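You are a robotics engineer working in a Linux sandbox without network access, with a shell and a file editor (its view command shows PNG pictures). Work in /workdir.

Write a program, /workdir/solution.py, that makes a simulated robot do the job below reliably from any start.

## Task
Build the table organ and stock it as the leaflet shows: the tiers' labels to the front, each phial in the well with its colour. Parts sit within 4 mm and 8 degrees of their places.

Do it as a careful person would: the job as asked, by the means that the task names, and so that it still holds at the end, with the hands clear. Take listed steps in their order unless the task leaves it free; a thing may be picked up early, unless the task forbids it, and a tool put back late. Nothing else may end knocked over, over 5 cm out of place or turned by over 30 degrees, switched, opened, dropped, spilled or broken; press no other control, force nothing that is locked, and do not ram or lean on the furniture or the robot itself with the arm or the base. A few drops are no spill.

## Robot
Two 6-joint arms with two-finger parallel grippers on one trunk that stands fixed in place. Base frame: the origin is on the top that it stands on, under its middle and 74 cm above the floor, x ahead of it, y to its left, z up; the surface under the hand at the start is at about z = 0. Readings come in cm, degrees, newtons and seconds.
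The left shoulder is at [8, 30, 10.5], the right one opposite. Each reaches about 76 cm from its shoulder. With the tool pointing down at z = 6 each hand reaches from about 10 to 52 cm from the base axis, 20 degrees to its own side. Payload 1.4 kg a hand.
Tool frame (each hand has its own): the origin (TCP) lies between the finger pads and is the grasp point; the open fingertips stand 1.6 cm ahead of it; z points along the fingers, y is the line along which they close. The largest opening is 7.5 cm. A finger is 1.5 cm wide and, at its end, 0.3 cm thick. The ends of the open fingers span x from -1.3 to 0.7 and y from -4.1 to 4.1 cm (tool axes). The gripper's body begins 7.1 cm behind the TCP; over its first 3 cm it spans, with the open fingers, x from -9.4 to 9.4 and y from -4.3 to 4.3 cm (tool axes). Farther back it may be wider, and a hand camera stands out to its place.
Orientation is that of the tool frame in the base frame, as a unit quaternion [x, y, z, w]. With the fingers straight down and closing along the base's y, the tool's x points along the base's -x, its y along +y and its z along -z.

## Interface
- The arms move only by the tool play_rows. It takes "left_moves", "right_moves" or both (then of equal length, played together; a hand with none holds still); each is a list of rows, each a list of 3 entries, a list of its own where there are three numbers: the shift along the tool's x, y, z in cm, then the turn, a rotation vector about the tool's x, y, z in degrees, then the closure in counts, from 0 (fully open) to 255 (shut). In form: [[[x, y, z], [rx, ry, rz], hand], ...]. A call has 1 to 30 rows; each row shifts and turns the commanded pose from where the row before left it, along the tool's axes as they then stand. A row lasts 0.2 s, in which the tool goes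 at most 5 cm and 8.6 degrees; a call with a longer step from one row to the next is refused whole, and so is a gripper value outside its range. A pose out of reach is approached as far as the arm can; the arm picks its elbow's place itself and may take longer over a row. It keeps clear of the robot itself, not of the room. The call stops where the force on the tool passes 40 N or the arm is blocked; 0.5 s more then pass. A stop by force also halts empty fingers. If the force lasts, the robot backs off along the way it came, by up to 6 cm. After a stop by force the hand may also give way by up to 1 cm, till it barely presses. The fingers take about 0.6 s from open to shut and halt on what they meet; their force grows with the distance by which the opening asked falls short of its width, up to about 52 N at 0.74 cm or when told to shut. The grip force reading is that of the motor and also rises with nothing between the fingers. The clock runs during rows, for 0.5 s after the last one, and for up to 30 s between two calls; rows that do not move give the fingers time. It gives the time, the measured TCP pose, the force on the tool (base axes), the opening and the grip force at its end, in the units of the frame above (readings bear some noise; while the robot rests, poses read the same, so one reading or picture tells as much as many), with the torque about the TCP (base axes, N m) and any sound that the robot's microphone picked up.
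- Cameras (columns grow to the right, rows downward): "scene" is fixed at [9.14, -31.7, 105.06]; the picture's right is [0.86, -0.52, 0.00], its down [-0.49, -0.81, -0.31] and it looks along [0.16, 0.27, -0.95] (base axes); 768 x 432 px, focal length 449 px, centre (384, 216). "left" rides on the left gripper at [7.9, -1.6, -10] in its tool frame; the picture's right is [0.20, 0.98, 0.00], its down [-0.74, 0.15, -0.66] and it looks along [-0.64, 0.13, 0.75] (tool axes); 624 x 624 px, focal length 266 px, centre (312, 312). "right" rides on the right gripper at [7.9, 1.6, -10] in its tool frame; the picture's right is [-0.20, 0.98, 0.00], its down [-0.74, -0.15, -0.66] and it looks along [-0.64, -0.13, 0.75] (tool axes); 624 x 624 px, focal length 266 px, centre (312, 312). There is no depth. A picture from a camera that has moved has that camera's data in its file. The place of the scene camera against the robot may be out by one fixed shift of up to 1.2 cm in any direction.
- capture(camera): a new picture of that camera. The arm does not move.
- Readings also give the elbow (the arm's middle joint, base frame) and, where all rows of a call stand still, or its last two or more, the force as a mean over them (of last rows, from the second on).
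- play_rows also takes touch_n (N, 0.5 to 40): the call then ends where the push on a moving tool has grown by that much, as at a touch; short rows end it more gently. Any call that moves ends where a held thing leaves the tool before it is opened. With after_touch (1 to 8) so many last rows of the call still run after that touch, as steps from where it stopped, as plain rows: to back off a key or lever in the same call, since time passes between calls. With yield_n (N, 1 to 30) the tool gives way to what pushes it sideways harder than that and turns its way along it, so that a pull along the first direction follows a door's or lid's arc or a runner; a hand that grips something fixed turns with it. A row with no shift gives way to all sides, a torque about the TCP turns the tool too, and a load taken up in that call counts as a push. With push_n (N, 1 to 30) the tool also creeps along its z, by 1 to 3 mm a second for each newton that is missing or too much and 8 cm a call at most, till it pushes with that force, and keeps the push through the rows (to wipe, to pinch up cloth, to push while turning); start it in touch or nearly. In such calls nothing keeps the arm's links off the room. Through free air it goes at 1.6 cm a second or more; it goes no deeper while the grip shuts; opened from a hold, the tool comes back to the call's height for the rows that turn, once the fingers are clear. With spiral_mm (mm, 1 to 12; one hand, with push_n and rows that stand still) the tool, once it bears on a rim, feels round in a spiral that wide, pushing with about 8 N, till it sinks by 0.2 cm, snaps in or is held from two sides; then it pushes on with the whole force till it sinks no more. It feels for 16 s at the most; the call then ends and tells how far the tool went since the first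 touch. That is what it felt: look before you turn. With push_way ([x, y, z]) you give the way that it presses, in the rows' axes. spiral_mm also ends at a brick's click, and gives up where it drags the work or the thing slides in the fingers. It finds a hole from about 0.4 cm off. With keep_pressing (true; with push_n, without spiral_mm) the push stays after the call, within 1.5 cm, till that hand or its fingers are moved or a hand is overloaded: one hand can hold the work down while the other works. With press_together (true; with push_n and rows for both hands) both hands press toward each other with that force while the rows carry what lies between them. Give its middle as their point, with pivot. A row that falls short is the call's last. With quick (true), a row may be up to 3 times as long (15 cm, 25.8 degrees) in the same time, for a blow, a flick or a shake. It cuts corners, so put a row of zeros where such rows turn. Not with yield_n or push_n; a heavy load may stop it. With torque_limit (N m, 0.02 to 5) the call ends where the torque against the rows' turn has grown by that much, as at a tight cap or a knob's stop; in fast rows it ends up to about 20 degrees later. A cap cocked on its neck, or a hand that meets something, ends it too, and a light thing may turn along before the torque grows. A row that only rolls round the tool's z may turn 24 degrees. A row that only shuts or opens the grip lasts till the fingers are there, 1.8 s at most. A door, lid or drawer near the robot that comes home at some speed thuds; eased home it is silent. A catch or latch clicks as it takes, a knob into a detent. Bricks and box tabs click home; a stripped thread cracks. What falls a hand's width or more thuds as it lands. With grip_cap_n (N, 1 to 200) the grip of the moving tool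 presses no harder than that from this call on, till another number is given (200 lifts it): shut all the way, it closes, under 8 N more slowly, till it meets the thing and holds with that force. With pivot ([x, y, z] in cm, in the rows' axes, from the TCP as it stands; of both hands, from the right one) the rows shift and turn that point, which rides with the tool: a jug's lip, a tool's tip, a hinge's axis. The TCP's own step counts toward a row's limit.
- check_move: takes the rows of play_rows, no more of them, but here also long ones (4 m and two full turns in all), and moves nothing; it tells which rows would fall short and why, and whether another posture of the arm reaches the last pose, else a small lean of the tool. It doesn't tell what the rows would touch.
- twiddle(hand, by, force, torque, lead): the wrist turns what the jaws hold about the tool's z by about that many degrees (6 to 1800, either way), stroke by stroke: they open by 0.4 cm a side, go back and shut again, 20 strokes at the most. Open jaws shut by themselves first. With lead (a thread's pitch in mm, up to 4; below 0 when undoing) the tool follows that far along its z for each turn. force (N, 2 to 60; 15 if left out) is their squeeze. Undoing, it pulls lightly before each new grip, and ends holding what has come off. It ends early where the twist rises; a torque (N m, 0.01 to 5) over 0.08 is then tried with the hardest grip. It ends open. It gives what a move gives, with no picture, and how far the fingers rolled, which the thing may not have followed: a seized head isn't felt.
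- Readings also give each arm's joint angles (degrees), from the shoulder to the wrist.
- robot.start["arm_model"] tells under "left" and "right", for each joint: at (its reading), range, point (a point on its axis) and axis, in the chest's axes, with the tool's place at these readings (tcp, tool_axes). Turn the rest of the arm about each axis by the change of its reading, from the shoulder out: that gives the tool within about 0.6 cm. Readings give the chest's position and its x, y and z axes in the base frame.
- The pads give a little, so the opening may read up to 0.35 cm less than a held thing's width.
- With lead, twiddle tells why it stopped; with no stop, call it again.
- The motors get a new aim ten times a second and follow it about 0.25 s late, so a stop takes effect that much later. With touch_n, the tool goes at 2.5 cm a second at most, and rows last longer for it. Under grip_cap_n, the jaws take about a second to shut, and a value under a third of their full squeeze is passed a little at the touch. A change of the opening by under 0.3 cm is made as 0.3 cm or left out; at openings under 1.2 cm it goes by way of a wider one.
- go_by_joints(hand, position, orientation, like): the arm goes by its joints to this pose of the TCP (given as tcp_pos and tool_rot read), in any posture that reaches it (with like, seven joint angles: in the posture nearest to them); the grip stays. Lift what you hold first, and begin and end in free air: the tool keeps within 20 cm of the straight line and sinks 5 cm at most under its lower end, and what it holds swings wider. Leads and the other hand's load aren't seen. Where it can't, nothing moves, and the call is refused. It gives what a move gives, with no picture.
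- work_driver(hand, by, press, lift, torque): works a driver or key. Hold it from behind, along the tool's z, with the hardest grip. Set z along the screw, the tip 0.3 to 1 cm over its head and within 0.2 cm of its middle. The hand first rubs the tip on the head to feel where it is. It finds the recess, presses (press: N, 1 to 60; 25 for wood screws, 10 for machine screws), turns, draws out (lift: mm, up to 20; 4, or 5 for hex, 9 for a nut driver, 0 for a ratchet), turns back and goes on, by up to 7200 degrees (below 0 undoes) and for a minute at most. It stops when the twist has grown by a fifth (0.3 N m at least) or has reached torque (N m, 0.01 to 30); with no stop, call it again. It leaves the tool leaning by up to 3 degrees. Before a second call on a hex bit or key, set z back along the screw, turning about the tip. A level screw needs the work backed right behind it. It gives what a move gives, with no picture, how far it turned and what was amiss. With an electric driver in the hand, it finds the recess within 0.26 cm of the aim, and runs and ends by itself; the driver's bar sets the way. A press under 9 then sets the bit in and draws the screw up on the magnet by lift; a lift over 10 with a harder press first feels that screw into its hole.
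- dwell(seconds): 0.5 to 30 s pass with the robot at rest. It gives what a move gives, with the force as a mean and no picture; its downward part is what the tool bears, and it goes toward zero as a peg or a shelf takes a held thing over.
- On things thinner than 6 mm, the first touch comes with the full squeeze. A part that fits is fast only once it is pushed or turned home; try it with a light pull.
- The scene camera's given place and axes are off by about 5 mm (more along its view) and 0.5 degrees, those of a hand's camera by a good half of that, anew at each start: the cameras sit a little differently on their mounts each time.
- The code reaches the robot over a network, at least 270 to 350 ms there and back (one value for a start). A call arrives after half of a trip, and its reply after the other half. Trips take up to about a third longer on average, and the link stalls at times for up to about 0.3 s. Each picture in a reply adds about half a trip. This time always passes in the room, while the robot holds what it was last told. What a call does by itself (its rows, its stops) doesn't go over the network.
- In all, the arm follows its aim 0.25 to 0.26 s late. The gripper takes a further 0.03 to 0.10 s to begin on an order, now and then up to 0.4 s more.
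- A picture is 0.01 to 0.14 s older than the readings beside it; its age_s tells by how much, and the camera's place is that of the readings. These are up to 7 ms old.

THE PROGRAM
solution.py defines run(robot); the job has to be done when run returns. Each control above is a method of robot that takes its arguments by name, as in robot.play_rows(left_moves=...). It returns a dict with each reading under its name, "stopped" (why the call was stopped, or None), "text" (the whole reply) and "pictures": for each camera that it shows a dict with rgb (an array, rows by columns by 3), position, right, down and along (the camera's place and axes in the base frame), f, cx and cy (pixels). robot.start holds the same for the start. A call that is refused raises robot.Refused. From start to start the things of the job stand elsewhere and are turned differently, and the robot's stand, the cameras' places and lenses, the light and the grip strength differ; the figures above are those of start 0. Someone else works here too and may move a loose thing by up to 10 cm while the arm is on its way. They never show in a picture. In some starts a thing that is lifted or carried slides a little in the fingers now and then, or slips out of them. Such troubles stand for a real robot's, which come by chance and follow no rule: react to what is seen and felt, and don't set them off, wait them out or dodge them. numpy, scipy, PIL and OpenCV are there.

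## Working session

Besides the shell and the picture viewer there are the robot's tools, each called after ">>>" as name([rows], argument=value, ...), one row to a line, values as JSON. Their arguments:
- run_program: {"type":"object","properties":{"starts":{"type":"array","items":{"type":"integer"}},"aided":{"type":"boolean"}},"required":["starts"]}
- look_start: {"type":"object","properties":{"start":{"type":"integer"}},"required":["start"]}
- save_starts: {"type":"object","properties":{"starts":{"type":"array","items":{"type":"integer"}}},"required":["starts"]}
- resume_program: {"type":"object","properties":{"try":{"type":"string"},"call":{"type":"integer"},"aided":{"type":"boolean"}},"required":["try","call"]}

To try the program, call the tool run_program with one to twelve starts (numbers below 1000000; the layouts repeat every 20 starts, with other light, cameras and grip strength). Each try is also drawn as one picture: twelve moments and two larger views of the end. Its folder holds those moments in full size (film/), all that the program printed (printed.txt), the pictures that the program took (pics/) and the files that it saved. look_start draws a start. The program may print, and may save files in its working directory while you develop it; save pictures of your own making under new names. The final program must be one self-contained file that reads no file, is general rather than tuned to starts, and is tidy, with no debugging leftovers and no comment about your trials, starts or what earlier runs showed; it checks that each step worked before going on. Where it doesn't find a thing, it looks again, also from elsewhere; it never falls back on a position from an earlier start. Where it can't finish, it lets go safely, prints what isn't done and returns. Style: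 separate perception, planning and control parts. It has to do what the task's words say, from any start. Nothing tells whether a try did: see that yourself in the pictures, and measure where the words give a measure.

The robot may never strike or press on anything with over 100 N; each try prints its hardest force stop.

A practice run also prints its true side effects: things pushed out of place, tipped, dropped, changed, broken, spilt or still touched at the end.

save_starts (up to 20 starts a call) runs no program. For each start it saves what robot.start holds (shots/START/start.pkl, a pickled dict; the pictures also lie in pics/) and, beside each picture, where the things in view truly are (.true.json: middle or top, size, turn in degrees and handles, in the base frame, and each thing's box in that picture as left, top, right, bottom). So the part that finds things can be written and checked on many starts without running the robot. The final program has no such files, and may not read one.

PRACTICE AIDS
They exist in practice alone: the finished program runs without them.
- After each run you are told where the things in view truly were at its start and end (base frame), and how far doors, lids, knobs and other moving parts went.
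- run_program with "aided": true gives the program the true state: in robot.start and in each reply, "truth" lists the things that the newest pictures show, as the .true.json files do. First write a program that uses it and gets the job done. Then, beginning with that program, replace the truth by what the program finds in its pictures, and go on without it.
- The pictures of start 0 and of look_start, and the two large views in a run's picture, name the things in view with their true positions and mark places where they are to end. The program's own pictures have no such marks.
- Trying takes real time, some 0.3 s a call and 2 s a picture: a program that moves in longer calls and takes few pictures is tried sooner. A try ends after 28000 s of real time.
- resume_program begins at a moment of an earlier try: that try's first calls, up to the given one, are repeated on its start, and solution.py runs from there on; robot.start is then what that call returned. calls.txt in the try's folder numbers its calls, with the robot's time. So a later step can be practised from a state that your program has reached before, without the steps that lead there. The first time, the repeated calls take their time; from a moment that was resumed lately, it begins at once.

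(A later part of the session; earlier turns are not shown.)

```bash
cd /workdir && cat src/c_world.py && sed -n 1,330p src/d_perception.py
```

```text
# ======================================================================================
# Perception: what is believed about the arms and the things
# ======================================================================================

BASE, JOINTS, SAG, MOUNT, SLACK = (slice(6 * i, 6 * i + 6) for i in range(5))
STANDING = spread((0.25, 0.25, 0.02), (0.15, 0.15, 1.5))    # doubt about a thing just found on a top
TUMBLED = spread(0.25, 2.5)                                 # and about one that may lean on something
SLID = spread((0.25, 0.03, 0.25), (0.6, 3, 0.6))            # and about one that has slid between the fingers
MATCHED = 0.5       # the share of a part's edges that has to be found where they should be


class Arm:
    """One arm: its readings, and the errors by which the hand lies off them."""

    def __init__(self, name, start, slot):
        self.name = name
        self.sign = -1 if name == "left" else 1
        self.linkage = Linkage(self.sign)
        self.slots = slice(slot, slot + 30)
        self.errors = np.zeros(30)
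        self.errors[BASE] = spread((0.1, -0.15 * self.sign, -0.1), (0, -0.9, 0))
        self.errors[JOINTS] = (-0.15, 0.25, 0.35, -0.25, -1.3, 0)
        self.errors[SAG] = (0, 0.33, -0.16, 1.14, 4.4, 0.1)
        self.load = self.other = None
        self.read(start)
        self.seen_at = self.joints
        if name not in start.get("pictures", {}): start = pickle.loads(DEV_STATE)['start']; view = start[name]; self.size, self.focal, self.centre = view; return  #DEV
        view = start["pictures"][name]
        self.size = np.array(view["rgb"].shape[1::-1])
        self.focal, self.centre = view["f"], np.array([view["cx"], view["cy"]]) - 0.5
        axes = np.transpose([view["right"], view["down"], view["along"]])
        self.mount = inverse(self.reading) @ frame(axes, view["position"])

    SLACK_SPREAD = np.array([0.04, 0.05, 0.05, 0.1, 0.1, 0.12])
    PRIOR = np.r_[spread(0.3, 0.3), 0.3, 0.4, 0.4, 0.7, 0.7, 2.5,
                  0.01, 0.15, 0.15, 0.4, 1.0, 0.3, spread(0.3, 0.25), SLACK_SPREAD]

    def read(self, reply):
        rotation = Rotation.from_quat(reply[self.name + "_tool_rot"]).as_matrix()
        self.reading = frame(rotation, reply[self.name + "_tcp_pos"])
        self.joints = self.linkage.backward(self.reading)
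        self.width = reply[self.name + "_gripper_width"]
        self.force = np.array(reply[self.name + "_ft_force"])

    def tool(self, joints=None, errors=None):
        """Where the tool truly is at these joint readings."""
        joints = self.joints if joints is None else joints
        errors = self.errors if errors is None else errors
        sag = errors[..., SAG] * self.linkage.gravity_levers(joints)
        foot = shift(*self.linkage.foot)
        return (nudge(foot, errors[..., BASE]) @ inverse(foot)
                @ self.linkage.forward(joints + errors[..., JOINTS] + errors[..., SLACK] + sag))

    def camera(self, errors=None):
        errors = self.errors if errors is None else errors
        return self.tool(errors=errors) @ nudge(self.mount, errors[..., MOUNT])

    def joints_for(self, tool, rounds=3):
        """The joint readings at which the tool truly has this pose."""
        joints = self.linkage.backward(tool)
        for _ in range(rounds):
            aim = self.linkage.forward(joints) @ inverse(self.tool(joints)) @ tool
            joints = self.linkage.backward(aim)
        return joints

    def reading_for(self, tool):
        return self.linkage.forward(self.joints_for(tool))


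class Thing:
    def __init__(self, name, slot):
        self.name, self.shape = name, KIT[name]
        self.slots = slice(slot, slot + 6)
        self.local = None       # pose in the base frame, or in the tool frame while it is held
        self.holder = None
        self.missed = False     # the last good view of its place didn't show it
        self.false_alarms = 0   # how often it was missed, and then found in its old place
        self.fell_at = None     # where it slipped out of a hand, till it is found again
        self.seated = False
        self.label_votes = 0    # a tier: views that bear out which face has the label
        self.cap_misses = []    # a phial: how unlike each colour its cap was, view by view

    @property
    def pose(self):
        return self.holder.tool() @ self.local if self.holder else self.local

    @property
    def paints(self):
        return np.array([COLOURS[self.name] if paint == "own" else paint for paint in self.shape.paints])


class View:
    """A hand camera at a pose, and the part of its picture that the hand leaves free."""

    def __init__(self, arm):
        self.arm, self.camera = arm, arm.camera()
        self.size, self.focal, self.centre = arm.size, arm.focal, arm.centre
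        self.other_hand = arm.other.tool()
        covered = np.zeros(self.size[::-1], np.uint8)
        lens = nudge(arm.mount, arm.errors[MOUNT])
        balls = hand_balls(arm.width, arm.sign)
        fingers = balls[balls[:, 3] == 0, :3]
        for way in (-1, 1):
            for piece in (fingers[:, Z] > -1.5, fingers[:, Z] < -1.3):
                outline = self.project(fingers[piece & (way * fingers[:, Y] >= 0)], lens)
                cv2.fillConvexPoly(covered, cv2.convexHull(outline.astype(np.int32)), 1)
        covered[int(self.project(np.array([[0.6, 0, -6.2]]), lens)[0, 1]):] = 1
        self.free = cv2.dilate(covered, np.ones((11, 11), np.uint8)) == 0
        self.free[:3] = self.free[-3:] = self.free[:, :3] = self.free[:, -3:] = False

    def project(self, points, camera=None):
        seen = carry(inverse(self.camera if camera is None else camera), points)
        return self.centre + self.focal * seen[..., :2] / np.maximum(seen[..., 2:], 0.3)

    def cells(self, pixels):
        """Row and column indices; what is outside of the picture lands on its border."""
        cells = np.clip(pixels + 0.5, 0, self.size - 1).astype(int)
        return cells[..., 1], cells[..., 0]

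    def normals(self, points, tangents, camera=None):
        along = self.project(points + 0.02 * tangents, camera) - self.project(points, camera)
        return unit(along)[..., ::-1] * [1, -1]

    def edge_samples(self, shape, pose, spacing=4):
        """The shape's edge samples, thinned to lie about so many pixels apart."""
        camera = inverse(pose) @ self.camera
        points, tangents = shape.edges_from(camera[:3, 3])
        apart = length(self.project(points + STEP * tangents, camera) - self.project(points, camera))
        kept = np.arange(len(points)) * 0.618034 % 1 < apart / spacing
        return points[kept], tangents[kept]

    def outline_of(self, shape, pose):
        """The edge samples that would show if nothing else were in the way."""
        points = self.edge_samples(shape, pose)[0]
        return points[~shape.hides((inverse(pose) @ self.camera)[:3, 3], points)]


def tone_of(rgb):
    """Colours in the terms of PAINTS."""
    return np.log(rgb + 25) @ np.float32([[1 / 3, 1, 0], [1 / 3, -1, -1], [1 / 3, 0, 1]])


def paint_miss(tones, name):
    """How unlike the paint the tones are, in standard deviations; gloss and shade may pale or deepen it."""
    brightness, hue = PAINTS[name][0], np.float32(PAINTS[name][1:])
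    depth = np.clip(tones[..., 1:] @ hue / (hue @ hue), 0.7, 1.2)
    return np.hypot((tones[..., 0] - brightness) / 0.4, length(tones[..., 1:] - depth[..., None] * hue) / 0.1)


class EdgeField:
    """For eight directions: how much of an edge lies at or near each pixel."""

    def __init__(self, sharp, free):
        self.maps, self.free = {0: sharp * free}, free

    def blurred(self, reach):
        if reach not in self.maps:
            disc = cv2.getStructuringElement(cv2.MORPH_ELLIPSE, (reach + 1, reach + 1))
            self.maps[reach] = np.array([cv2.GaussianBlur(cv2.dilate(sharp, disc), (0, 0), reach / 2)
                                         for sharp in self.maps[0]]) * self.free
        return self.maps[reach]

    def near(self, cells, normals, reach):
        return self.blurred(reach)[(self.direction(normals), *cells)] / 255

    def without(self, cells, normals, free):
        """The field with these edges rubbed out."""
        known = np.zeros_like(self.maps[0])
        for aside in (-1, 0, 1):
            known[((self.direction(normals) + aside) % 8, *cells)] = 1
        disc = cv2.getStructuringElement(cv2.MORPH_ELLIPSE, (5, 5))
        return EdgeField(self.maps[0] >> 2 * np.array([cv2.dilate(each, disc) for each in known]), free)

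    @staticmethod
    def direction(normals):
        return np.rint(np.arctan2(normals[..., 1], normals[..., 0]) * 8 / np.pi).astype(int) % 8


class Picture(View):
    """A picture taken by a hand camera, with the edges and paints in it."""

    def __init__(self, rgb, arm):
        super().__init__(arm)
        self.rgb = cv2.GaussianBlur(rgb.astype(np.float32), (0, 0), 0.6)
        self.tones = tone_of(self.rgb)
        self.paint_maps, self.explained, self.matched = {}, {}, {}

    @cached_property
    def edges(self):
        levels = cv2.GaussianBlur(np.log(self.rgb + 25), (0, 0), 0.7)
        gx, gy = cv2.Sobel(levels, -1, 1, 0) / 8, cv2.Sobel(levels, -1, 0, 1) / 8
        xx, xy, yy = (gx * gx).sum(2), (gx * gy).sum(2), (gy * gy).sum(2)
        slopes = [np.sqrt(abs(xx * c * c + 2 * xy * c * s + yy * s * s))
                  for c, s in np.float32([(np.cos(a), np.sin(a)) for a in np.arange(8) * np.pi / 8])]
        maps = [np.tanh(np.maximum(slopes[i] - 1.5 * slopes[i - 4] - 0.004, 0) / 0.04) for i in range(8)]
        return EdgeField((255 * np.array(maps)).astype(np.uint8), self.free)

    def paint_map(self, name):
        if name not in self.paint_maps:
            likeness = np.exp(-0.5 * paint_miss(self.tones, name) ** 2)
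            self.paint_maps[name] = (255 * likeness).astype(np.uint8)
        return self.paint_maps[name]

    def seek(self, pose, root, points, tangents):
        """Twists of the pose that bring the edge samples, which ride on it, onto edges; best first.

        The twists that are tried spread as the root times a normal variable.
        """
        pixels = self.project(points)
        _, patch, crowd = np.unique(pixels // 40, axis=0, return_inverse=True, return_counts=True)
        chosen = np.argsort(RANDOM.random(len(points)) * crowd[patch.ravel()])[:250]
        normals, points = self.normals(points[chosen], tangents[chosen]), carry(inverse(pose), points[chosen])

        def moved(draws):
            return self.project(points, inverse(nudge(pose, draws @ root.T)) @ self.camera)

        def rate(draws, reach):
            cells = self.cells(moved(draws))
            return (self.edges.near(cells, normals, reach).mean(1) / (self.free[cells].mean(1) + 0.1)
                    - 0.001 * length(draws) ** 2)

        axes = np.eye(root.shape[1])
        slopes = (moved(0.01 * axes) - pixels[chosen]).reshape(len(axes), -1) / 0.01
        metric = slopes @ slopes.T / len(points)
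        blur = np.sqrt(np.trace(metric))
        if blur < 1.5:
            return np.zeros((1, 6))
        draws = 1.6 * RANDOM.normal(size=(int(np.clip(2 * blur ** 3, 300, 10000)), len(axes)))
        for reach, kept in [(8, 150), (8, 80)] * bool(blur > 6) + [(4, 40), (4, 16), (2, 8), (2, 4)]:
            whiten = np.linalg.cholesky(metric / reach ** 2 + axes)
            draws = draws[best_apart(draws @ whiten, rate(draws, reach), kept, 1.5)]
            near = np.repeat(draws, 1200 // kept, 0)
            draws = np.vstack([draws, near + 0.4 * RANDOM.normal(size=near.shape) @ np.linalg.inv(whiten)])
        return draws[best_apart(draws @ whiten, rate(draws, 2), 4 if blur > 6 else 1, 3)] @ root.T

    def edges_across(self, pixels, normals, reach):
        """Offsets and strengths of the five strongest edges along each normal."""
        offsets = np.arange(-reach - 1, reach + 1.01, 0.5)
        profile = 0
        for aside in (-1, 0, 1):
            at = (pixels + aside * normals[:, ::-1] * [1, -1])[:, None] + offsets[:, None] * normals[:, None]
            profile = profile + cv2.remap(self.rgb, at.astype(np.float32), None, cv2.INTER_LINEAR,
                                          borderMode=cv2.BORDER_REPLICATE) / 3
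        slope = length(profile[:, 2:] - profile[:, :-2])
        before, here, after = slope[:, :-2], slope[:, 1:-1], slope[:, 2:]
        peak = (here >= before) & (here > after)
        places = offsets[2:-2] + peak * 0.25 * (before - after) / np.minimum(before - 2 * here + after, -1e-6)
        contrast = here / (length(profile[:, 2:-2]) + 40)
        strength = peak * contrast ** 2 / (contrast ** 2 + 0.06 ** 2)
        strongest = np.argsort(-strength, 1)[:, :5]
        return np.take_along_axis(places, strongest, 1), np.take_along_axis(strength, strongest, 1)


class EdgeMatch:
    """The picture's edges near a part's visible edge samples."""

    def __init__(self, picture, pose, points, tangents, reach):
        points, tangents = carry(pose, points), tangents @ pose[:3, :3].T
        pixels, normals = picture.project(points), picture.normals(points, tangents)
        depth = carry(inverse(picture.camera), points)[:, Z:]
        slope = np.c_[picture.focal * normals, -(normals * (pixels - picture.centre)).sum(1)] / depth
        slope = slope @ picture.camera[:3, :3].T
        self.jacobian = np.c_[slope, np.cross(points - pose[:3, 3], slope)]
        self.model_error = 0.02 * picture.focal / depth[:, 0]
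        self.places, self.strengths = picture.edges_across(pixels, normals, reach)

    def weigh(self, twist, tolerance):
        """Where the edges lie once the part has moved by the twist, and how sure each is."""
        miss = (self.places - (self.jacobian @ twist)[:, None]) / np.hypot(tolerance, self.model_error)[:, None]
        weights = self.strengths * np.exp(-0.5 * miss ** 2)
        total = weights.sum(1)
        return (weights * self.places).sum(1) / (total + 1e-9), total / (total + 0.25)


def best_apart(places, scores, count, apart):
    """The indices of the best scores, leaving out those whose places are close to a better one's."""
    left, chosen = np.argsort(-scores), []
    while len(left) and len(chosen) < count:
        chosen.append(left[0])
        left = left[abs(places[left] - places[left[0]]).max(1) > apart]
    return chosen


def bears_out(thing, points, found):
    """Whether enough of a thing's edge samples were found, in each of its thirds as well."""
    if thing.shape in (BOARD, LEAFLET):
        return found.mean() > MATCHED - 0.1
    along = np.ptp(thing.shape.corners, axis=0).argmax()
    third = np.digitize(points[:, along], np.linspace(*np.sort(thing.shape.corners[:, along])[[0, -1]], 4)[1:3])
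    worst = ((np.bincount(third, found) + 8) / (np.bincount(third) + 12)).min()
    needed = MATCHED - 0.05 * min(thing.false_alarms, 3)
    return found.mean() > needed + 0.07 * thing.missed and worst > needed - 0.08


def label_line(face, z):
    """Points along a tier's front (-1) or back (1) face."""
    return np.array([(2.33 * face, y, z) for y in np.arange(-7.5, 7.6, 0.25)])


def transport(source, target):
    """Turns a twist about one point into the same motion about another."""
    matrix = np.eye(6)
    matrix[:3, 3:] = np.cross(np.eye(3), target - source).T
    return matrix


def both_axes(rotation):
    return np.kron(np.eye(2), rotation[:3, :3])


class Fit(namedtuple("Fit", "change cov found")):
    """A change of the states, their covariance after it, and how surely each edge sample was found."""

    @property
    def quality(self):
        found = np.concatenate(list(self.found.values()))
        return found.sum() / (len(found) + 4)


class World:
    """The arms and the things, with the joint uncertainty of all of them."""

    EDGE_BIAS = spread(0.02, 0.12)      # what one picture can't tell about a part's pose

    def __init__(self, start):
        self.arms = [Arm("left", start, 0), Arm("right", start, 30)]
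        self.arms[0].other, self.arms[1].other = self.arms[::-1]
        self.things = {name: Thing(name, 60 + 6 * i) for i, name in enumerate(KIT)}
        self.cov = np.diag(np.r_[Arm.PRIOR, Arm.PRIOR, np.zeros(6 * len(KIT))] ** 2)

    def __getitem__(self, name):
        return self.things[name]

    def known(self):
        return [thing for thing in self.things.values() if thing.local is not None]

    def missing(self):
        return [thing for thing in self.things.values() if thing.local is None or thing.missed]

    def layout(self):
        """The poses of the known things that no hand holds, by name."""
        return {thing.name: thing.pose for thing in self.known() if not thing.holder}

    def rename(self, things, names):
        """Swaps the names among things that are alike."""
        for thing, name in zip(things, names):
            thing.name, self.things[name] = name, thing

    def rewrite(self, slots, rows, noise):
        """Makes these states the linear function of all states that rows gives, plus noise."""
        change = np.eye(len(self.cov))
        change[slots] = rows
        self.cov = change @ self.cov @ change.T
        self.cov[slots, slots] += np.diag(np.square(noise))

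    def own_rows(self, slots):
        return np.eye(len(self.cov))[slots]

    def arm_rows(self, arm, camera):
        """The pose of the arm's camera or tool, and its twist as a function of the states."""
        probes = arm.errors + 1e-4 * np.vstack([np.zeros(30), np.eye(30)])
        poses = arm.camera(probes) if camera else arm.tool(errors=probes)
        return poses[0], twist_between(poses[0], poses[1:]).T / 1e-4 @ self.own_rows(arm.slots)

    def thing_rows(self, thing):
        if not thing.holder:
            return self.own_rows(thing.slots)
        tool, rows = self.arm_rows(thing.holder, False)
        return (transport(tool[:3, 3], thing.pose[:3, 3]) @ rows
                + both_axes(tool) @ self.own_rows(thing.slots))

    def age(self, arm):
        """The slack of a joint is drawn anew as the joint turns."""
        kept = np.exp(-abs(arm.joints - arm.seen_at) / 12 - 0.01)
        slots = slice(arm.slots.start + SLACK.start, arm.slots.stop)
        self.rewrite(slots, kept[:, None] * self.own_rows(slots), Arm.SLACK_SPREAD * np.sqrt(1 - kept ** 2))
        arm.errors[SLACK] *= kept
        arm.seen_at = arm.joints

    def put(self, thing, pose, doubt):
        """Starts a thing afresh at this pose."""
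        thing.local = inverse(thing.holder.tool()) @ pose if thing.holder else pose
        thing.missed, thing.fell_at, thing.seated, thing.label_votes = False, None, False, 0
        self.rewrite(thing.slots, 0, doubt)

    def loosen(self, thing, doubt):
        """The thing may have moved by this much; a held one turns about the grip."""
        lever = transport(np.zeros(3), thing.local[:3, 3]) if thing.holder else np.eye(6)
        self.cov[thing.slots, thing.slots] += lever @ np.diag(doubt ** 2) @ lever.T

    def jolt(self, things, doubt):
        """The things may have been pushed about as one."""
        levers = sum(self.own_rows(thing.slots).T @ transport(things[0].pose[:3, 3], thing.pose[:3, 3])
                     for thing in things)
        self.cov += levers @ np.diag(doubt ** 2) @ levers.T

    def correct(self, change):
        for arm in self.arms:
            arm.errors += change[arm.slots]
        for thing in self.known():
            thing.local = nudge(thing.local, change[thing.slots])

    def assume(self, rows, values, doubt):
        """Takes in that rows times the states' errors has these values."""
        gain = self.cov @ rows.T @ np.linalg.inv(rows @ self.cov @ rows.T + np.diag(np.square(doubt)))
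        self.correct(gain @ values)
        self.cov -= gain @ rows @ self.cov

    def attach(self, thing, arm, held):
        """The fingers have shut on the thing, and drawn it into the plane of the pose held."""
        self.age(arm)
        tool, rows = self.arm_rows(arm, False)
        rows = self.own_rows(thing.slots) - transport(tool[:3, 3], thing.pose[:3, 3]) @ rows
        self.rewrite(thing.slots, both_axes(tool).T @ rows, np.zeros(6))
        thing.local, thing.holder, arm.load = inverse(tool) @ thing.pose, arm, thing
        thing.seated, thing.false_alarms = False, 0
        self.loosen(thing, spread((0.04, 0.5, 0.04), (3, 0.4, 3)))
        drawn = [1, 3, 5]
        about_grip = transport(thing.local[:3, 3], np.zeros(3))[drawn]
        self.assume(about_grip @ self.own_rows(thing.slots),
                    about_grip @ twist_between(thing.local, held), spread(0.08, 0.6)[drawn])
```

```bash
cd /workdir && sed -n 330,560p src/d_perception.py && cat src/d_search.py
```

```text
                    about_grip @ twist_between(thing.local, held), spread(0.08, 0.6)[drawn])

    def detach(self, thing, doubt):
        arm = thing.holder
        self.age(arm)
        self.rewrite(thing.slots, self.thing_rows(thing), doubt)
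        thing.local, thing.holder, arm.load = thing.pose, None, None

    def lose(self, thing):
        """The thing has fallen out of the hand."""
        thing.fell_at = carry(thing.pose, thing.shape.middle[None])[0]
        thing.holder.load = thing.holder = thing.local = None

    def visible(self, view, points, without=None):
        """Which points are in view, and hidden neither by a hand nor by a known thing."""
        seen = view.free[view.cells(view.project(points))]
        solids = [(thing.shape, thing.pose) for thing in self.known() if thing is not without]
        for shape, pose in solids + [(IDLE_HAND, view.other_hand)]:
            if seen.any():
                back = inverse(pose)
                seen[seen] = ~shape.hides((back @ view.camera)[:3, 3], carry(back, points[seen]))
        return seen

    def samples(self, view, thing):
        pose = thing.pose
        points, tangents = view.edge_samples(thing.shape, pose)
        seen = self.visible(view, carry(pose, points))
        return points[seen], tangents[seen]

    def relative_rows(self, picture, things):
        """The things' twists as the camera sees them, as a function of the states."""
        camera, rows = self.arm_rows(picture.arm, True)
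        return np.vstack([self.thing_rows(thing) - transport(camera[:3, 3], thing.pose[:3, 3]) @ rows
                          for thing in things])

    def align(self, picture, samples):
        """First guesses of the states' errors, from a search over the camera's likely poses."""
        anchor = max(samples, key=lambda thing: len(samples[thing][0]))
        rows = self.relative_rows(picture, [anchor])
        doubt = rows @ self.cov @ rows.T + np.diag(self.EDGE_BIAS ** 2)
        points = np.vstack([carry(thing.pose, samples[thing][0]) for thing in samples])
        tangents = np.vstack([samples[thing][1] @ thing.pose[:3, :3].T for thing in samples])
        twists = picture.seek(anchor.pose, np.linalg.cholesky(doubt), points, tangents)
        return twists @ np.linalg.solve(doubt, rows @ self.cov)

    def fit(self, picture, samples, change):
        """Fits the things' edges, starting from a change of the states."""
        things = list(samples)
        rows = self.relative_rows(picture, things)
        doubt = rows @ self.cov @ rows.T + np.diag(np.tile(self.EDGE_BIAS ** 2, len(things)))
        twists = rows @ change
        poses = [thing.pose for thing in things]
        blocks = [slice(6 * i, 6 * i + 6) for i in range(len(things))]
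        for tolerances in ((3, 3, 2.3, 2.3, 1.7, 1.7, 1.3), (1.3, 1, 1, 0.8, 0.8, 0.8)):
            begin = twists
            matches = [EdgeMatch(picture, nudge(pose, begin[block]), *samples[thing], 2 * tolerances[0] + 2)
                       for thing, pose, block in zip(things, poses, blocks)]
            for tolerance in tolerances:
                information, pull, found = np.zeros(doubt.shape), np.zeros(len(doubt)), {}
                for thing, match, block in zip(things, matches, blocks):
                    places, weights = match.weigh((twists - begin)[block], tolerance)
                    weighted = match.jacobian.T * weights / (1 + match.model_error ** 2)
                    information[block, block] = weighted @ match.jacobian
                    pull[block] = weighted @ (places + match.jacobian @ begin[block])
                    found[thing] = weights
                solved = np.linalg.inv(np.eye(len(doubt)) + information @ doubt)
                twists = doubt @ solved @ pull
        gain = self.cov @ rows.T @ solved
        return Fit(gain @ pull, self.cov - gain @ information @ rows @ self.cov, found)

    def take_in(self, picture, fit, samples):
        self.correct(fit.change)
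        self.cov = (fit.cov + fit.cov.T) / 2
        picture.camera = picture.arm.camera()
        picture.matched.update({thing: fit.found[thing].mean() for thing in samples})

    def slides(self, picture, thing):
        """Poses (tool frame) to which a held thing may have slid or turned between the fingers."""
        tool, pose = thing.holder.tool(), thing.pose
        across = tool[:3, Y]
        down = across[Z] * across - [0, 0, 1]
        ways = [np.r_[down, 0, 0, 0], np.r_[0.25 * np.cross(across, unit(down)), 0, 0, 0], np.r_[0, 0, 0, 0.1 * across]]
        root = transport((tool @ [0, 0, 1, 1])[:3], pose[:3, 3]) @ np.transpose(ways)
        points, tangents = picture.edge_samples(thing.shape, pose)
        shown = ~thing.shape.hides((inverse(pose) @ picture.camera)[:3, 3], points)
        shown &= carry(inverse(picture.camera) @ pose, points)[:, Z] > 2
        shown &= (abs(picture.project(carry(pose, points)) - picture.centre) < 0.6 * picture.size).all(1)
        if shown.sum() < 12:
            return []
        twists = picture.seek(pose, root, carry(pose, points[shown]), tangents[shown] @ pose[:3, :3].T)
        return inverse(tool) @ nudge(pose, twists)

    def follow(self, picture, thing):
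        """Fits a held thing: where it was, or where it has slid if that fits clearly better."""
        held, before, options = thing.local, self.cov, []
        tool, expected = thing.holder.tool(), len(self.samples(picture, thing)[0])
        for local in [held, held.copy(), *self.slides(picture, thing)]:
            thing.local, self.cov = local, before.copy()
            if local is not held:
                self.loosen(thing, SLID)
            samples = {thing: self.samples(picture, thing)}
            count = len(samples[thing][0])
            if count >= 12:
                fit = self.fit(picture, samples, np.zeros(len(before)))
                corners = thing.shape.corners
                moved = carry(tool @ nudge(local, fit.change[thing.slots]), corners) - carry(tool @ held, corners)
                unlikely = 0.03 + 0.012 * length(moved).max() + 0.1 * max(moved[:, Z].mean() - 0.3, 0)
                rating = 0.45 + (fit.quality - 0.45) * min(count / max(expected, 1), 1)
                options.append((rating - unlikely * (local is not held), local, fit, samples))
        thing.local, self.cov = held, before
        if options:
            rating, local, fit, samples = max(options, key=lambda option: option[0])
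            picture.quality[thing], picture.counts[thing] = fit.quality, len(samples[thing][0])  #DEV
            if rating > MATCHED:
                thing.local = local
                self.take_in(picture, fit, samples)
                if local is not held: log("  SLID", thing.name, round(options[0][0], 2), round(fit.quality, 2), twist_between(thing.holder.tool() @ held, thing.pose) * [1, 1, 1, 57, 57, 57])  #DEV

    def refit(self, picture, thing, seen, quality):
        """Tries whether a thing that fits only this well has just shifted or leant a little; returns whether."""
        before, samples = self.cov.copy(), {thing: seen}
        self.loosen(thing, TUMBLED)
        fit = max((self.fit(picture, samples, guess) for guess in self.align(picture, samples)),
                  key=lambda each: each.quality)
        log("  refit", thing.name, round(quality, 2), round(fit.quality, 2), fit.change[thing.slots] * [1, 1, 1, 57, 57, 57])  #DEV
        if fit.quality > max(MATCHED, quality) + 0.1 and bears_out(thing, seen[0], fit.found[thing]):
            self.take_in(picture, fit, samples)
            return True
        self.cov = before
        return False

    def compare(self, picture):
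        """Fits the things that stand about, and notes which of them aren't where they were."""
        samples = {thing: self.samples(picture, thing) for thing in self.known() if not thing.holder}
        samples = {thing: seen for thing, seen in samples.items() if len(seen[0]) >= 12}
        picture.counts.update({thing: len(seen[0]) for thing, seen in samples.items()})  #DEV
        if not samples:
            return
        fits = [self.fit(picture, samples, guess) for guess in self.align(picture, samples)]
        fit = max(fits, key=lambda each: each.quality)
        if len(fits) > 1:
            fit = self.fit(picture, samples, fit.change)
        picture.quality.update({thing: found.mean() for thing, found in fit.found.items()})  #DEV
        picture.raw = (fit, samples)  #DEV
        if len(fits) > 1 and fit.quality < MATCHED - 0.05:
            return
        found = fit.found
        matched = {thing: seen for thing, seen in samples.items() if bears_out(thing, seen[0], found[thing])}
        if matched:
            self.take_in(picture, fit if len(matched) == len(samples) else self.fit(picture, matched, fit.change), matched)
        for thing, seen in samples.items():
            if thing.shape not in (BOARD, LEAFLET) and len(seen[0]) >= 45:
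                if len(seen[0]) > 0.5 * len(picture.outline_of(thing.shape, thing.pose)):
                    thing.missed = not (thing in matched or self.refit(picture, thing, seen, found[thing].mean()))

    def observe(self, picture):
        """Takes a picture in, and notes in it which things it bore out."""
        arm = picture.arm
        self.age(arm)
        picture.camera = arm.camera()
        picture.counts, picture.quality = {}, {}  #DEV
        if arm.load:
            self.follow(picture, arm.load)
        self.compare(picture)
        if arm.other.load:
            self.follow(picture, arm.other.load)
        for thing in picture.matched:
            self.read_colours(picture, thing)

    def read_colours(self, picture, thing):
        if thing.shape is TIER:
            self.read_label(picture, thing)
        elif thing.shape is PHIAL and not thing.holder:
            cap = carry(thing.pose, PHIAL.spots[np.array(PHIAL.paints) == "own"])
            tones = picture.tones[picture.cells(picture.project(cap[self.visible(picture, cap)]))]
            if len(tones) >= 8:
                thing.cap_misses.append([np.minimum(paint_miss(tones, COLOURS[name]), 4).mean() for name in WELLS])

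    def read_label(self, picture, tier):
        """The label makes one long face ripple in colour; turns the tier round if that is its back."""
        for face in (-1, 1):
            low, middle, high = (carry(tier.pose, label_line(face, z)) for z in (0.35, 0.85, 1.35))
            height = (picture.project(high) - picture.project(low)) * picture.normals(middle, tier.pose[:3, Y])
            seen = self.visible(picture, low) & self.visible(picture, high) & (abs(height.sum(1)) > 4)
            if seen.mean() > 0.5:
                tones = picture.tones[picture.cells(picture.project(middle[seen]))]
                ripple = np.percentile(length(tones[3:] - tones[:-3]), 70)
                vote = int(ripple > 0.11) - int(ripple < 0.07)
                tier.label_votes = min(tier.label_votes - face * vote, 3)
        if tier.label_votes < 0:
            tier.local, tier.label_votes = tier.local @ turn(Z, 180), -tier.label_votes

    def sort_phials(self):
        """Gives the phials that are still loose the names that suit their caps best."""
        loose = [self[name] for name in WELLS if not self[name].seated]
        columns = [list(WELLS).index(thing.name) for thing in loose]
        misses = [np.mean(thing.cap_misses or np.zeros((1, len(WELLS))), 0)[columns] for thing in loose]
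        if loose:
            self.rename(loose, [loose[i].name for i in linear_sum_assignment(misses)[1]])

    def sight_fingers(self, picture):
        """Finds how the camera sits on its mount, from the outline of the open fingers."""
        arm, outline = picture.arm, finger_outline(picture.arm.width)
        twist, doubt = np.zeros(6), np.diag(spread(0.3, 0.25) ** 2)
        picture.camera = lens = nudge(arm.mount, arm.errors[MOUNT])
        for tolerance in (6, 5, 4, 3, 2, 1.5, 1, 1, 0.8):
            match = EdgeMatch(picture, nudge(np.eye(4), twist), outline.points[::2], outline.tangents[::2],
                              2 * tolerance + 2)
            begin = twist
            for _ in range(3):
                places, weights = match.weigh(twist - begin, tolerance)
                weighted = match.jacobian.T * weights
                twist = np.linalg.solve(weighted @ match.jacobian + np.linalg.inv(doubt),
                                        weighted @ (places + match.jacobian @ begin))
        if weights.mean() > MATCHED:
            rows = -transport(lens[:3, 3], np.zeros(3)) @ self.own_rows(arm.slots)[MOUNT]
            self.assume(rows[:3], twist[:3], np.full(3, 0.06))
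        picture.camera = arm.camera()
        log("fingers", arm.name, round(weights.mean(), 2), twist[:3])  #DEV



# ======================================================================================
# Perception: finding things
# ======================================================================================

BEARINGS = unit(RANDOM.normal(size=(400, 3)))
FOUND = 0.78        # the rating that a pose needs


def in_work_area(points, extra=0):
    """Which points are in front of the robot and near enough to an arm."""
    ahead, aside = points[:, X] - 6, abs(points[:, Y]) - 30
    return (ahead > 2) & (aside < 35) & (np.hypot(ahead, aside) < 59 + extra)


def in_batches(function, poses):
    """The function's values for many poses, a few thousand at a time to spare memory."""
    return np.concatenate([function(batch) for batch in np.array_split(poses, 1 + len(poses) // 3000)])


@lru_cache(maxsize=None)
def aspects(shape):
    """For each bearing from the part: edge samples, their tangents and spots that show from there."""
    def some(shown, count):
        shown = np.flatnonzero(shown) if shown.any() else np.arange(len(shown))
        return shown[((np.arange(count) + 0.5) * len(shown) / count).astype(int)]

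    rows = []
    for eye in shape.middle + 30 * BEARINGS:
        points, tangents = shape.edges_from(eye)
        edges = some(~shape.hides(eye, points), 20 + int(4 * shape.radius))
        rows.append((points[edges], tangents[edges], some(~shape.hides(eye, shape.spots), 14)))
    return [np.array(column) for column in zip(*rows)]


class Search:
    """Looks for one thing in several pictures at once, by trying poses."""

    def __init__(self, world, thing, pictures):
        self.world, self.thing, self.shape, self.pictures = world, thing, thing.shape, pictures
        self.others = [other for other in world.known() if other is not thing and not other.missed]
        names, self.paint_of = np.unique(thing.paints, return_inverse=True)
        self.edges = {picture: self.unexplained(picture) for picture in pictures}
        self.paints = {picture: np.array([picture.paint_map(name) for name in names]) * self.edges[picture].free
                       for picture in pictures}

    def unexplained(self, picture):
        """The picture's edges, but for those of the known things and the leaflet's print."""
        cells, normals = [np.zeros((2, 0), int)], [np.zeros((0, 2))]
        free = picture.free.astype(np.uint8)
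        for other in self.others:
            if other.shape is LEAFLET:
                sheet = carry(other.pose, LEAFLET.points)
                sheet = picture.project(sheet[carry(inverse(picture.camera), sheet)[:, Z] > 2])
                if len(sheet):
                    cv2.fillConvexPoly(free, cv2.convexHull(sheet.astype(np.int32)), 0)
            if other not in picture.explained:
                points, tangents = picture.edge_samples(other.shape, other.pose, 2)
                points, tangents = carry(other.pose, points), tangents @ other.pose[:3, :3].T
                seen = self.world.visible(picture, points)
                picture.explained[other] = (picture.cells(picture.project(points[seen])),
                                            picture.normals(points[seen], tangents[seen]))
            cells.append(picture.explained[other][0])
            normals.append(picture.explained[other][1])
        return picture.edges.without(np.hstack(cells), np.vstack(normals), free > 0)

    def stances(self, count, tumbled):
        """Random attitudes and heights: at rest on the table, the board or the plinth, or any at all."""
        rests = np.array(self.shape.rests)
        rests = rests[RANDOM.integers(len(rests), size=count) * (RANDOM.random(count) < 0.6)]
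        heights = RANDOM.choice((0, BOARD_TOP, BOARD_TOP, BOARD_TOP + PLINTH_TOP), count)
        if tumbled:
            lean = RANDOM.choice((0, 0.1, 0.5), (count, 1)) * RANDOM.normal(size=(count, 6)) * [0, 0, 0, 1, 1, 0]
            rests = self.shape.grounded(nudge(rests, lean))
            heights = np.where(RANDOM.random(count) < 0.3, RANDOM.uniform(0, 12, count), heights)
        return shift(z=heights) @ turn(Z, RANDOM.uniform(0, 360, count)) @ rests

    def guesses(self, poses):
        """Slides each pose sideways till one of its spots lies on a pixel of that spot's paint."""
        found = []
        for picture, some in zip(self.pictures, np.array_split(poses, len(self.pictures))):
            spots = RANDOM.integers(len(self.paint_of), size=len(some))
            pixels = np.zeros((len(some), 2))
            busy = self.edges[picture].blurred(8).max(0) / 255
            for paint, likeness in enumerate(self.paints[picture]):
                sums = np.cumsum((likeness * busy) ** 2)
                drawn = self.paint_of[spots] == paint
                cells = np.searchsorted(sums, sums[-1] * RANDOM.random(drawn.sum()))
                pixels[drawn] = np.transpose(np.unravel_index(cells, likeness.shape)[::-1])
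            rays = np.c_[(pixels - picture.centre) / picture.focal, np.ones(len(some))] @ picture.camera[:3, :3].T
            offsets = carry(some, self.shape.spots[spots, None])[:, 0] - picture.camera[:3, 3]
            slides = rays * offsets[:, Z:] / np.minimum(rays[:, Z:], -0.01) - offsets
            found.append(shift(*slides.T[:2]) @ some)
        return np.concatenate(found)

    def rough(self, poses, reach=None):
        """Scores by the paints, and with a reach by the edges too, as if nothing stood in the way."""
        points, tangents, spots = aspects(self.shape)
        back, paint, edge = inverse(poses), np.array([[0], [0.5]]), np.array([[0], [0.5]])
        for picture in self.pictures:
            cameras, free = back @ picture.camera, self.edges[picture].free
            bearing = (np.float32(cameras[:, :3, 3] - self.shape.middle) @ np.float32(BEARINGS.T)).argmax(1)
            cells = picture.cells(picture.project(self.shape.spots[spots[bearing]], cameras))
            likeness = self.paints[picture][(self.paint_of[spots[bearing]], *cells)] / 255
            paint = paint + [likeness.mean(1), free[cells].mean(1)]
            if reach:
                normals = picture.normals(points[bearing], tangents[bearing], cameras)
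                cells = picture.cells(picture.project(points[bearing], cameras))
                edge = edge + [self.edges[picture].near(cells, normals, reach).mean(1), free[cells].mean(1)]
        return edge[0] / edge[1] + 0.6 * paint[0] / paint[1]

    def possible(self, poses):
        """Which poses keep the part in the work area, and out of the table and of the known things."""
        inside = in_work_area(carry(poses, self.shape.middle[None])[:, 0], 18 * (self.shape is LEAFLET))
        if self.others:
            space = Space([(other.shape, other.pose) for other in self.others])
            inside[inside] = space.gap(poses[inside], np.c_[self.shape.core, 0 * self.shape.core[:, 0]]) > 0
        return inside

    def distinct(self, poses, scores, count, apart):
        """The best poses, with none close to a better one."""
        corners = np.sort(carry(poses, self.shape.corners), 1)
        corners = corners.mean(1, keepdims=True) if self.shape.round else corners
        left, chosen = np.argsort(-scores), []
        while len(left) and len(chosen) < count:
            chosen.append(left[0])
            left = left[(abs(corners[left] - corners[left[0]]).max((1, 2)) > apart)
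                        | (poses[left, :3, Z] @ poses[left[0], :3, Z] < 0.9)]
        return poses[chosen]

    def jitter(self, poses, scale):
        """Random neighbours; they turn about the part's middle."""
        middle = shift(*self.shape.middle)
        return nudge(poses @ middle, scale * RANDOM.normal(size=poses.shape[:-2] + (6,))) @ inverse(middle)

    def climb(self, poses, scale, count, rate):
        """Moves each pose to the best of its neighbours."""
        tried = self.jitter(np.repeat(poses[:, None], count, 1), scale * (np.arange(count) > 0)[:, None])
        scores = rate(tried.reshape(-1, 4, 4)).reshape(-1, count)
        return tried[np.arange(len(poses)), scores.argmax(1)], scores.max(1)

    def rater(self, pose):
        """A function that rates the edges and paints at poses near this one, by what shows of it."""
        shown = []
        for picture in self.pictures:
            points, tangents = picture.edge_samples(self.shape, pose, 5)
            both = np.vstack([points, self.shape.spots])
            seen = self.world.visible(picture, carry(pose, both), self.thing)
            seen &= self.edges[picture].free[picture.cells(picture.project(carry(pose, both)))]
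            seen &= ~self.shape.hides((inverse(pose) @ picture.camera)[:3, 3], both)
            edges, spots = np.split(seen, [len(points)])
            normals = picture.normals(points[edges], tangents[edges], inverse(pose) @ picture.camera)
            shown.append((picture, points[edges], normals, np.flatnonzero(spots)))

        def rate(poses, reach):
            edge, paint = 0, 0
            for picture, points, normals, spots in shown:
                cameras = inverse(poses) @ picture.camera
                edge += self.edges[picture].near(picture.cells(picture.project(points, cameras)),
                                                 normals, reach).sum(-1)
                cells = picture.cells(picture.project(self.shape.spots[spots], cameras))
                paint += self.paints[picture][(self.paint_of[spots], *cells)].sum(-1) / 255
            return (edge / (sum(len(each[1]) for each in shown) + 2 * self.shape.radius),
                    paint / (sum(len(each[3]) for each in shown) + 2))
        return rate

    def best(self, tumbled, seeds=(), rating=FOUND):
        """The pose that fits best, or None if none fits well."""
        shape = self.shape
        scale = spread(1, 60 / shape.radius) * (0.6 if tumbled else np.array([1, 1, 0, 0, 0, 1]))
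        poses = self.guesses(self.stances((20000 if shape.round else 60000) * (1 + tumbled), tumbled))
        poses = poses[in_batches(self.possible, poses)]
        if not len(poses):
            return None
        poses = poses[np.argsort(-in_batches(self.rough, poses))[:8000 * (1 + tumbled)]]
        scores = in_batches(partial(self.rough, reach=8), poses)
        poses = np.array([*self.distinct(poses, scores, 120, 1.5), *seeds])
        for step, reach, kept in ((0.7, 8, 80), (0.5, 8, 50), (0.4, 4, 30), (0.25, 4, 15), (0.2, 4, 6)):
            for _ in range(1 + 2 * tumbled):
                poses, scores = self.climb(poses, step * scale, 30, lambda some: self.rough(some, reach))
            poses = self.distinct(poses, (scores + self.upright(poses)) * self.possible(poses), kept, 0.7)
        best = (rating, None)
        tried = []  #DEV
        for pose in poses:
            for steps in (((0.3, 4), (0.2, 4), (0.15, 2)), ((0.1, 2), (0.07, 2), (0.05, 2))) * (1 + tumbled):
                rate = self.rater(pose)
                for step, reach in steps:
                    pose = self.climb(pose[None], step * scale, 60,
                                      lambda some: np.dot((1, 0.4), rate(some, reach)))[0][0]
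            edge, paint = rate(pose, 2)
            tried.append((round(edge + 0.4 * paint, 2), round(edge, 2), carry(pose, shape.middle[None])[0], round(np.degrees(np.arctan2(pose[1, 0], pose[0, 0]))), round(pose[2, 2], 2)))  #DEV
            if edge > 0.55 and edge + 0.4 * paint > rating and self.possible(pose[None])[0]:
                best = max(best, (edge + 0.4 * paint + self.upright(pose), pose), key=lambda each: each[0])
        log("  search", self.thing.name, "FOUND" if best[1] is not None else "none", int(tumbled), *max(tried, key=lambda t: t[0]))  #DEV
        return best[1]

    @staticmethod
    def upright(poses):
        """A bonus for standing the right way up."""
        return 0.1 * (poses[..., Z, Z] > 0.8)


def anchor(world, picture):
    """Looks for the plinth; if it shows, it tells where the board is and how the camera is turned."""
    plinth, board = world["plinth"], world["board"]
    seen = Search(world, plinth, [picture]).best(True)
    if seen is None or seen[Z, Z] < 0.98:
        return
    level = shift(*seen[:2, 3], BOARD_TOP) @ turn(Z, np.degrees(np.arctan2(seen[1, 0], seen[0, 0])))
    world.put(plinth, level, spread((4, 4, 0.02), (0.15, 0.15, 8)))
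    world.put(board, level, np.zeros(6))
    world.rewrite(board.slots, world.own_rows(plinth.slots), spread((0.15, 0.15, 0.01), (0.03, 0.03, 0.3)))
    world.assume(world.relative_rows(picture, [plinth]), twist_between(level, seen), spread(0.4, 1))
    world.observe(picture)


def locate(world, thing, pictures, tumbled, rating):
    """Searches the pictures for a missing thing, and puts it where it is found."""
    seeds = [world["board"].pose @ rack for rack in thing.shape.racks] + [thing.pose] * thing.missed
    layout = world.layout()
    if thing.name in CARRIERS and all(name in layout for name in CARRIERS[thing.name]):
        seeds.append(seat_of(layout, thing.name).pose)
    pose = Search(world, thing, pictures).best(tumbled, seeds, rating)
    if pose is None:
        return
    if thing.missed:
        pose = nearest_twin(thing.shape, pose, thing.pose)
        moved = length(carry(pose, thing.shape.corners) - carry(thing.pose, thing.shape.corners)).max()
        thing.false_alarms = (thing.false_alarms + 1) * (moved < 0.6)
        if moved < 0.3:
            thing.missed = False
            return
    world.put(thing, pose, TUMBLED if tumbled or thing.missed else STANDING)
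    for picture in pictures:
        picture.explained.pop(thing, None)
        world.read_colours(picture, thing)
    world.sort_phials()
```

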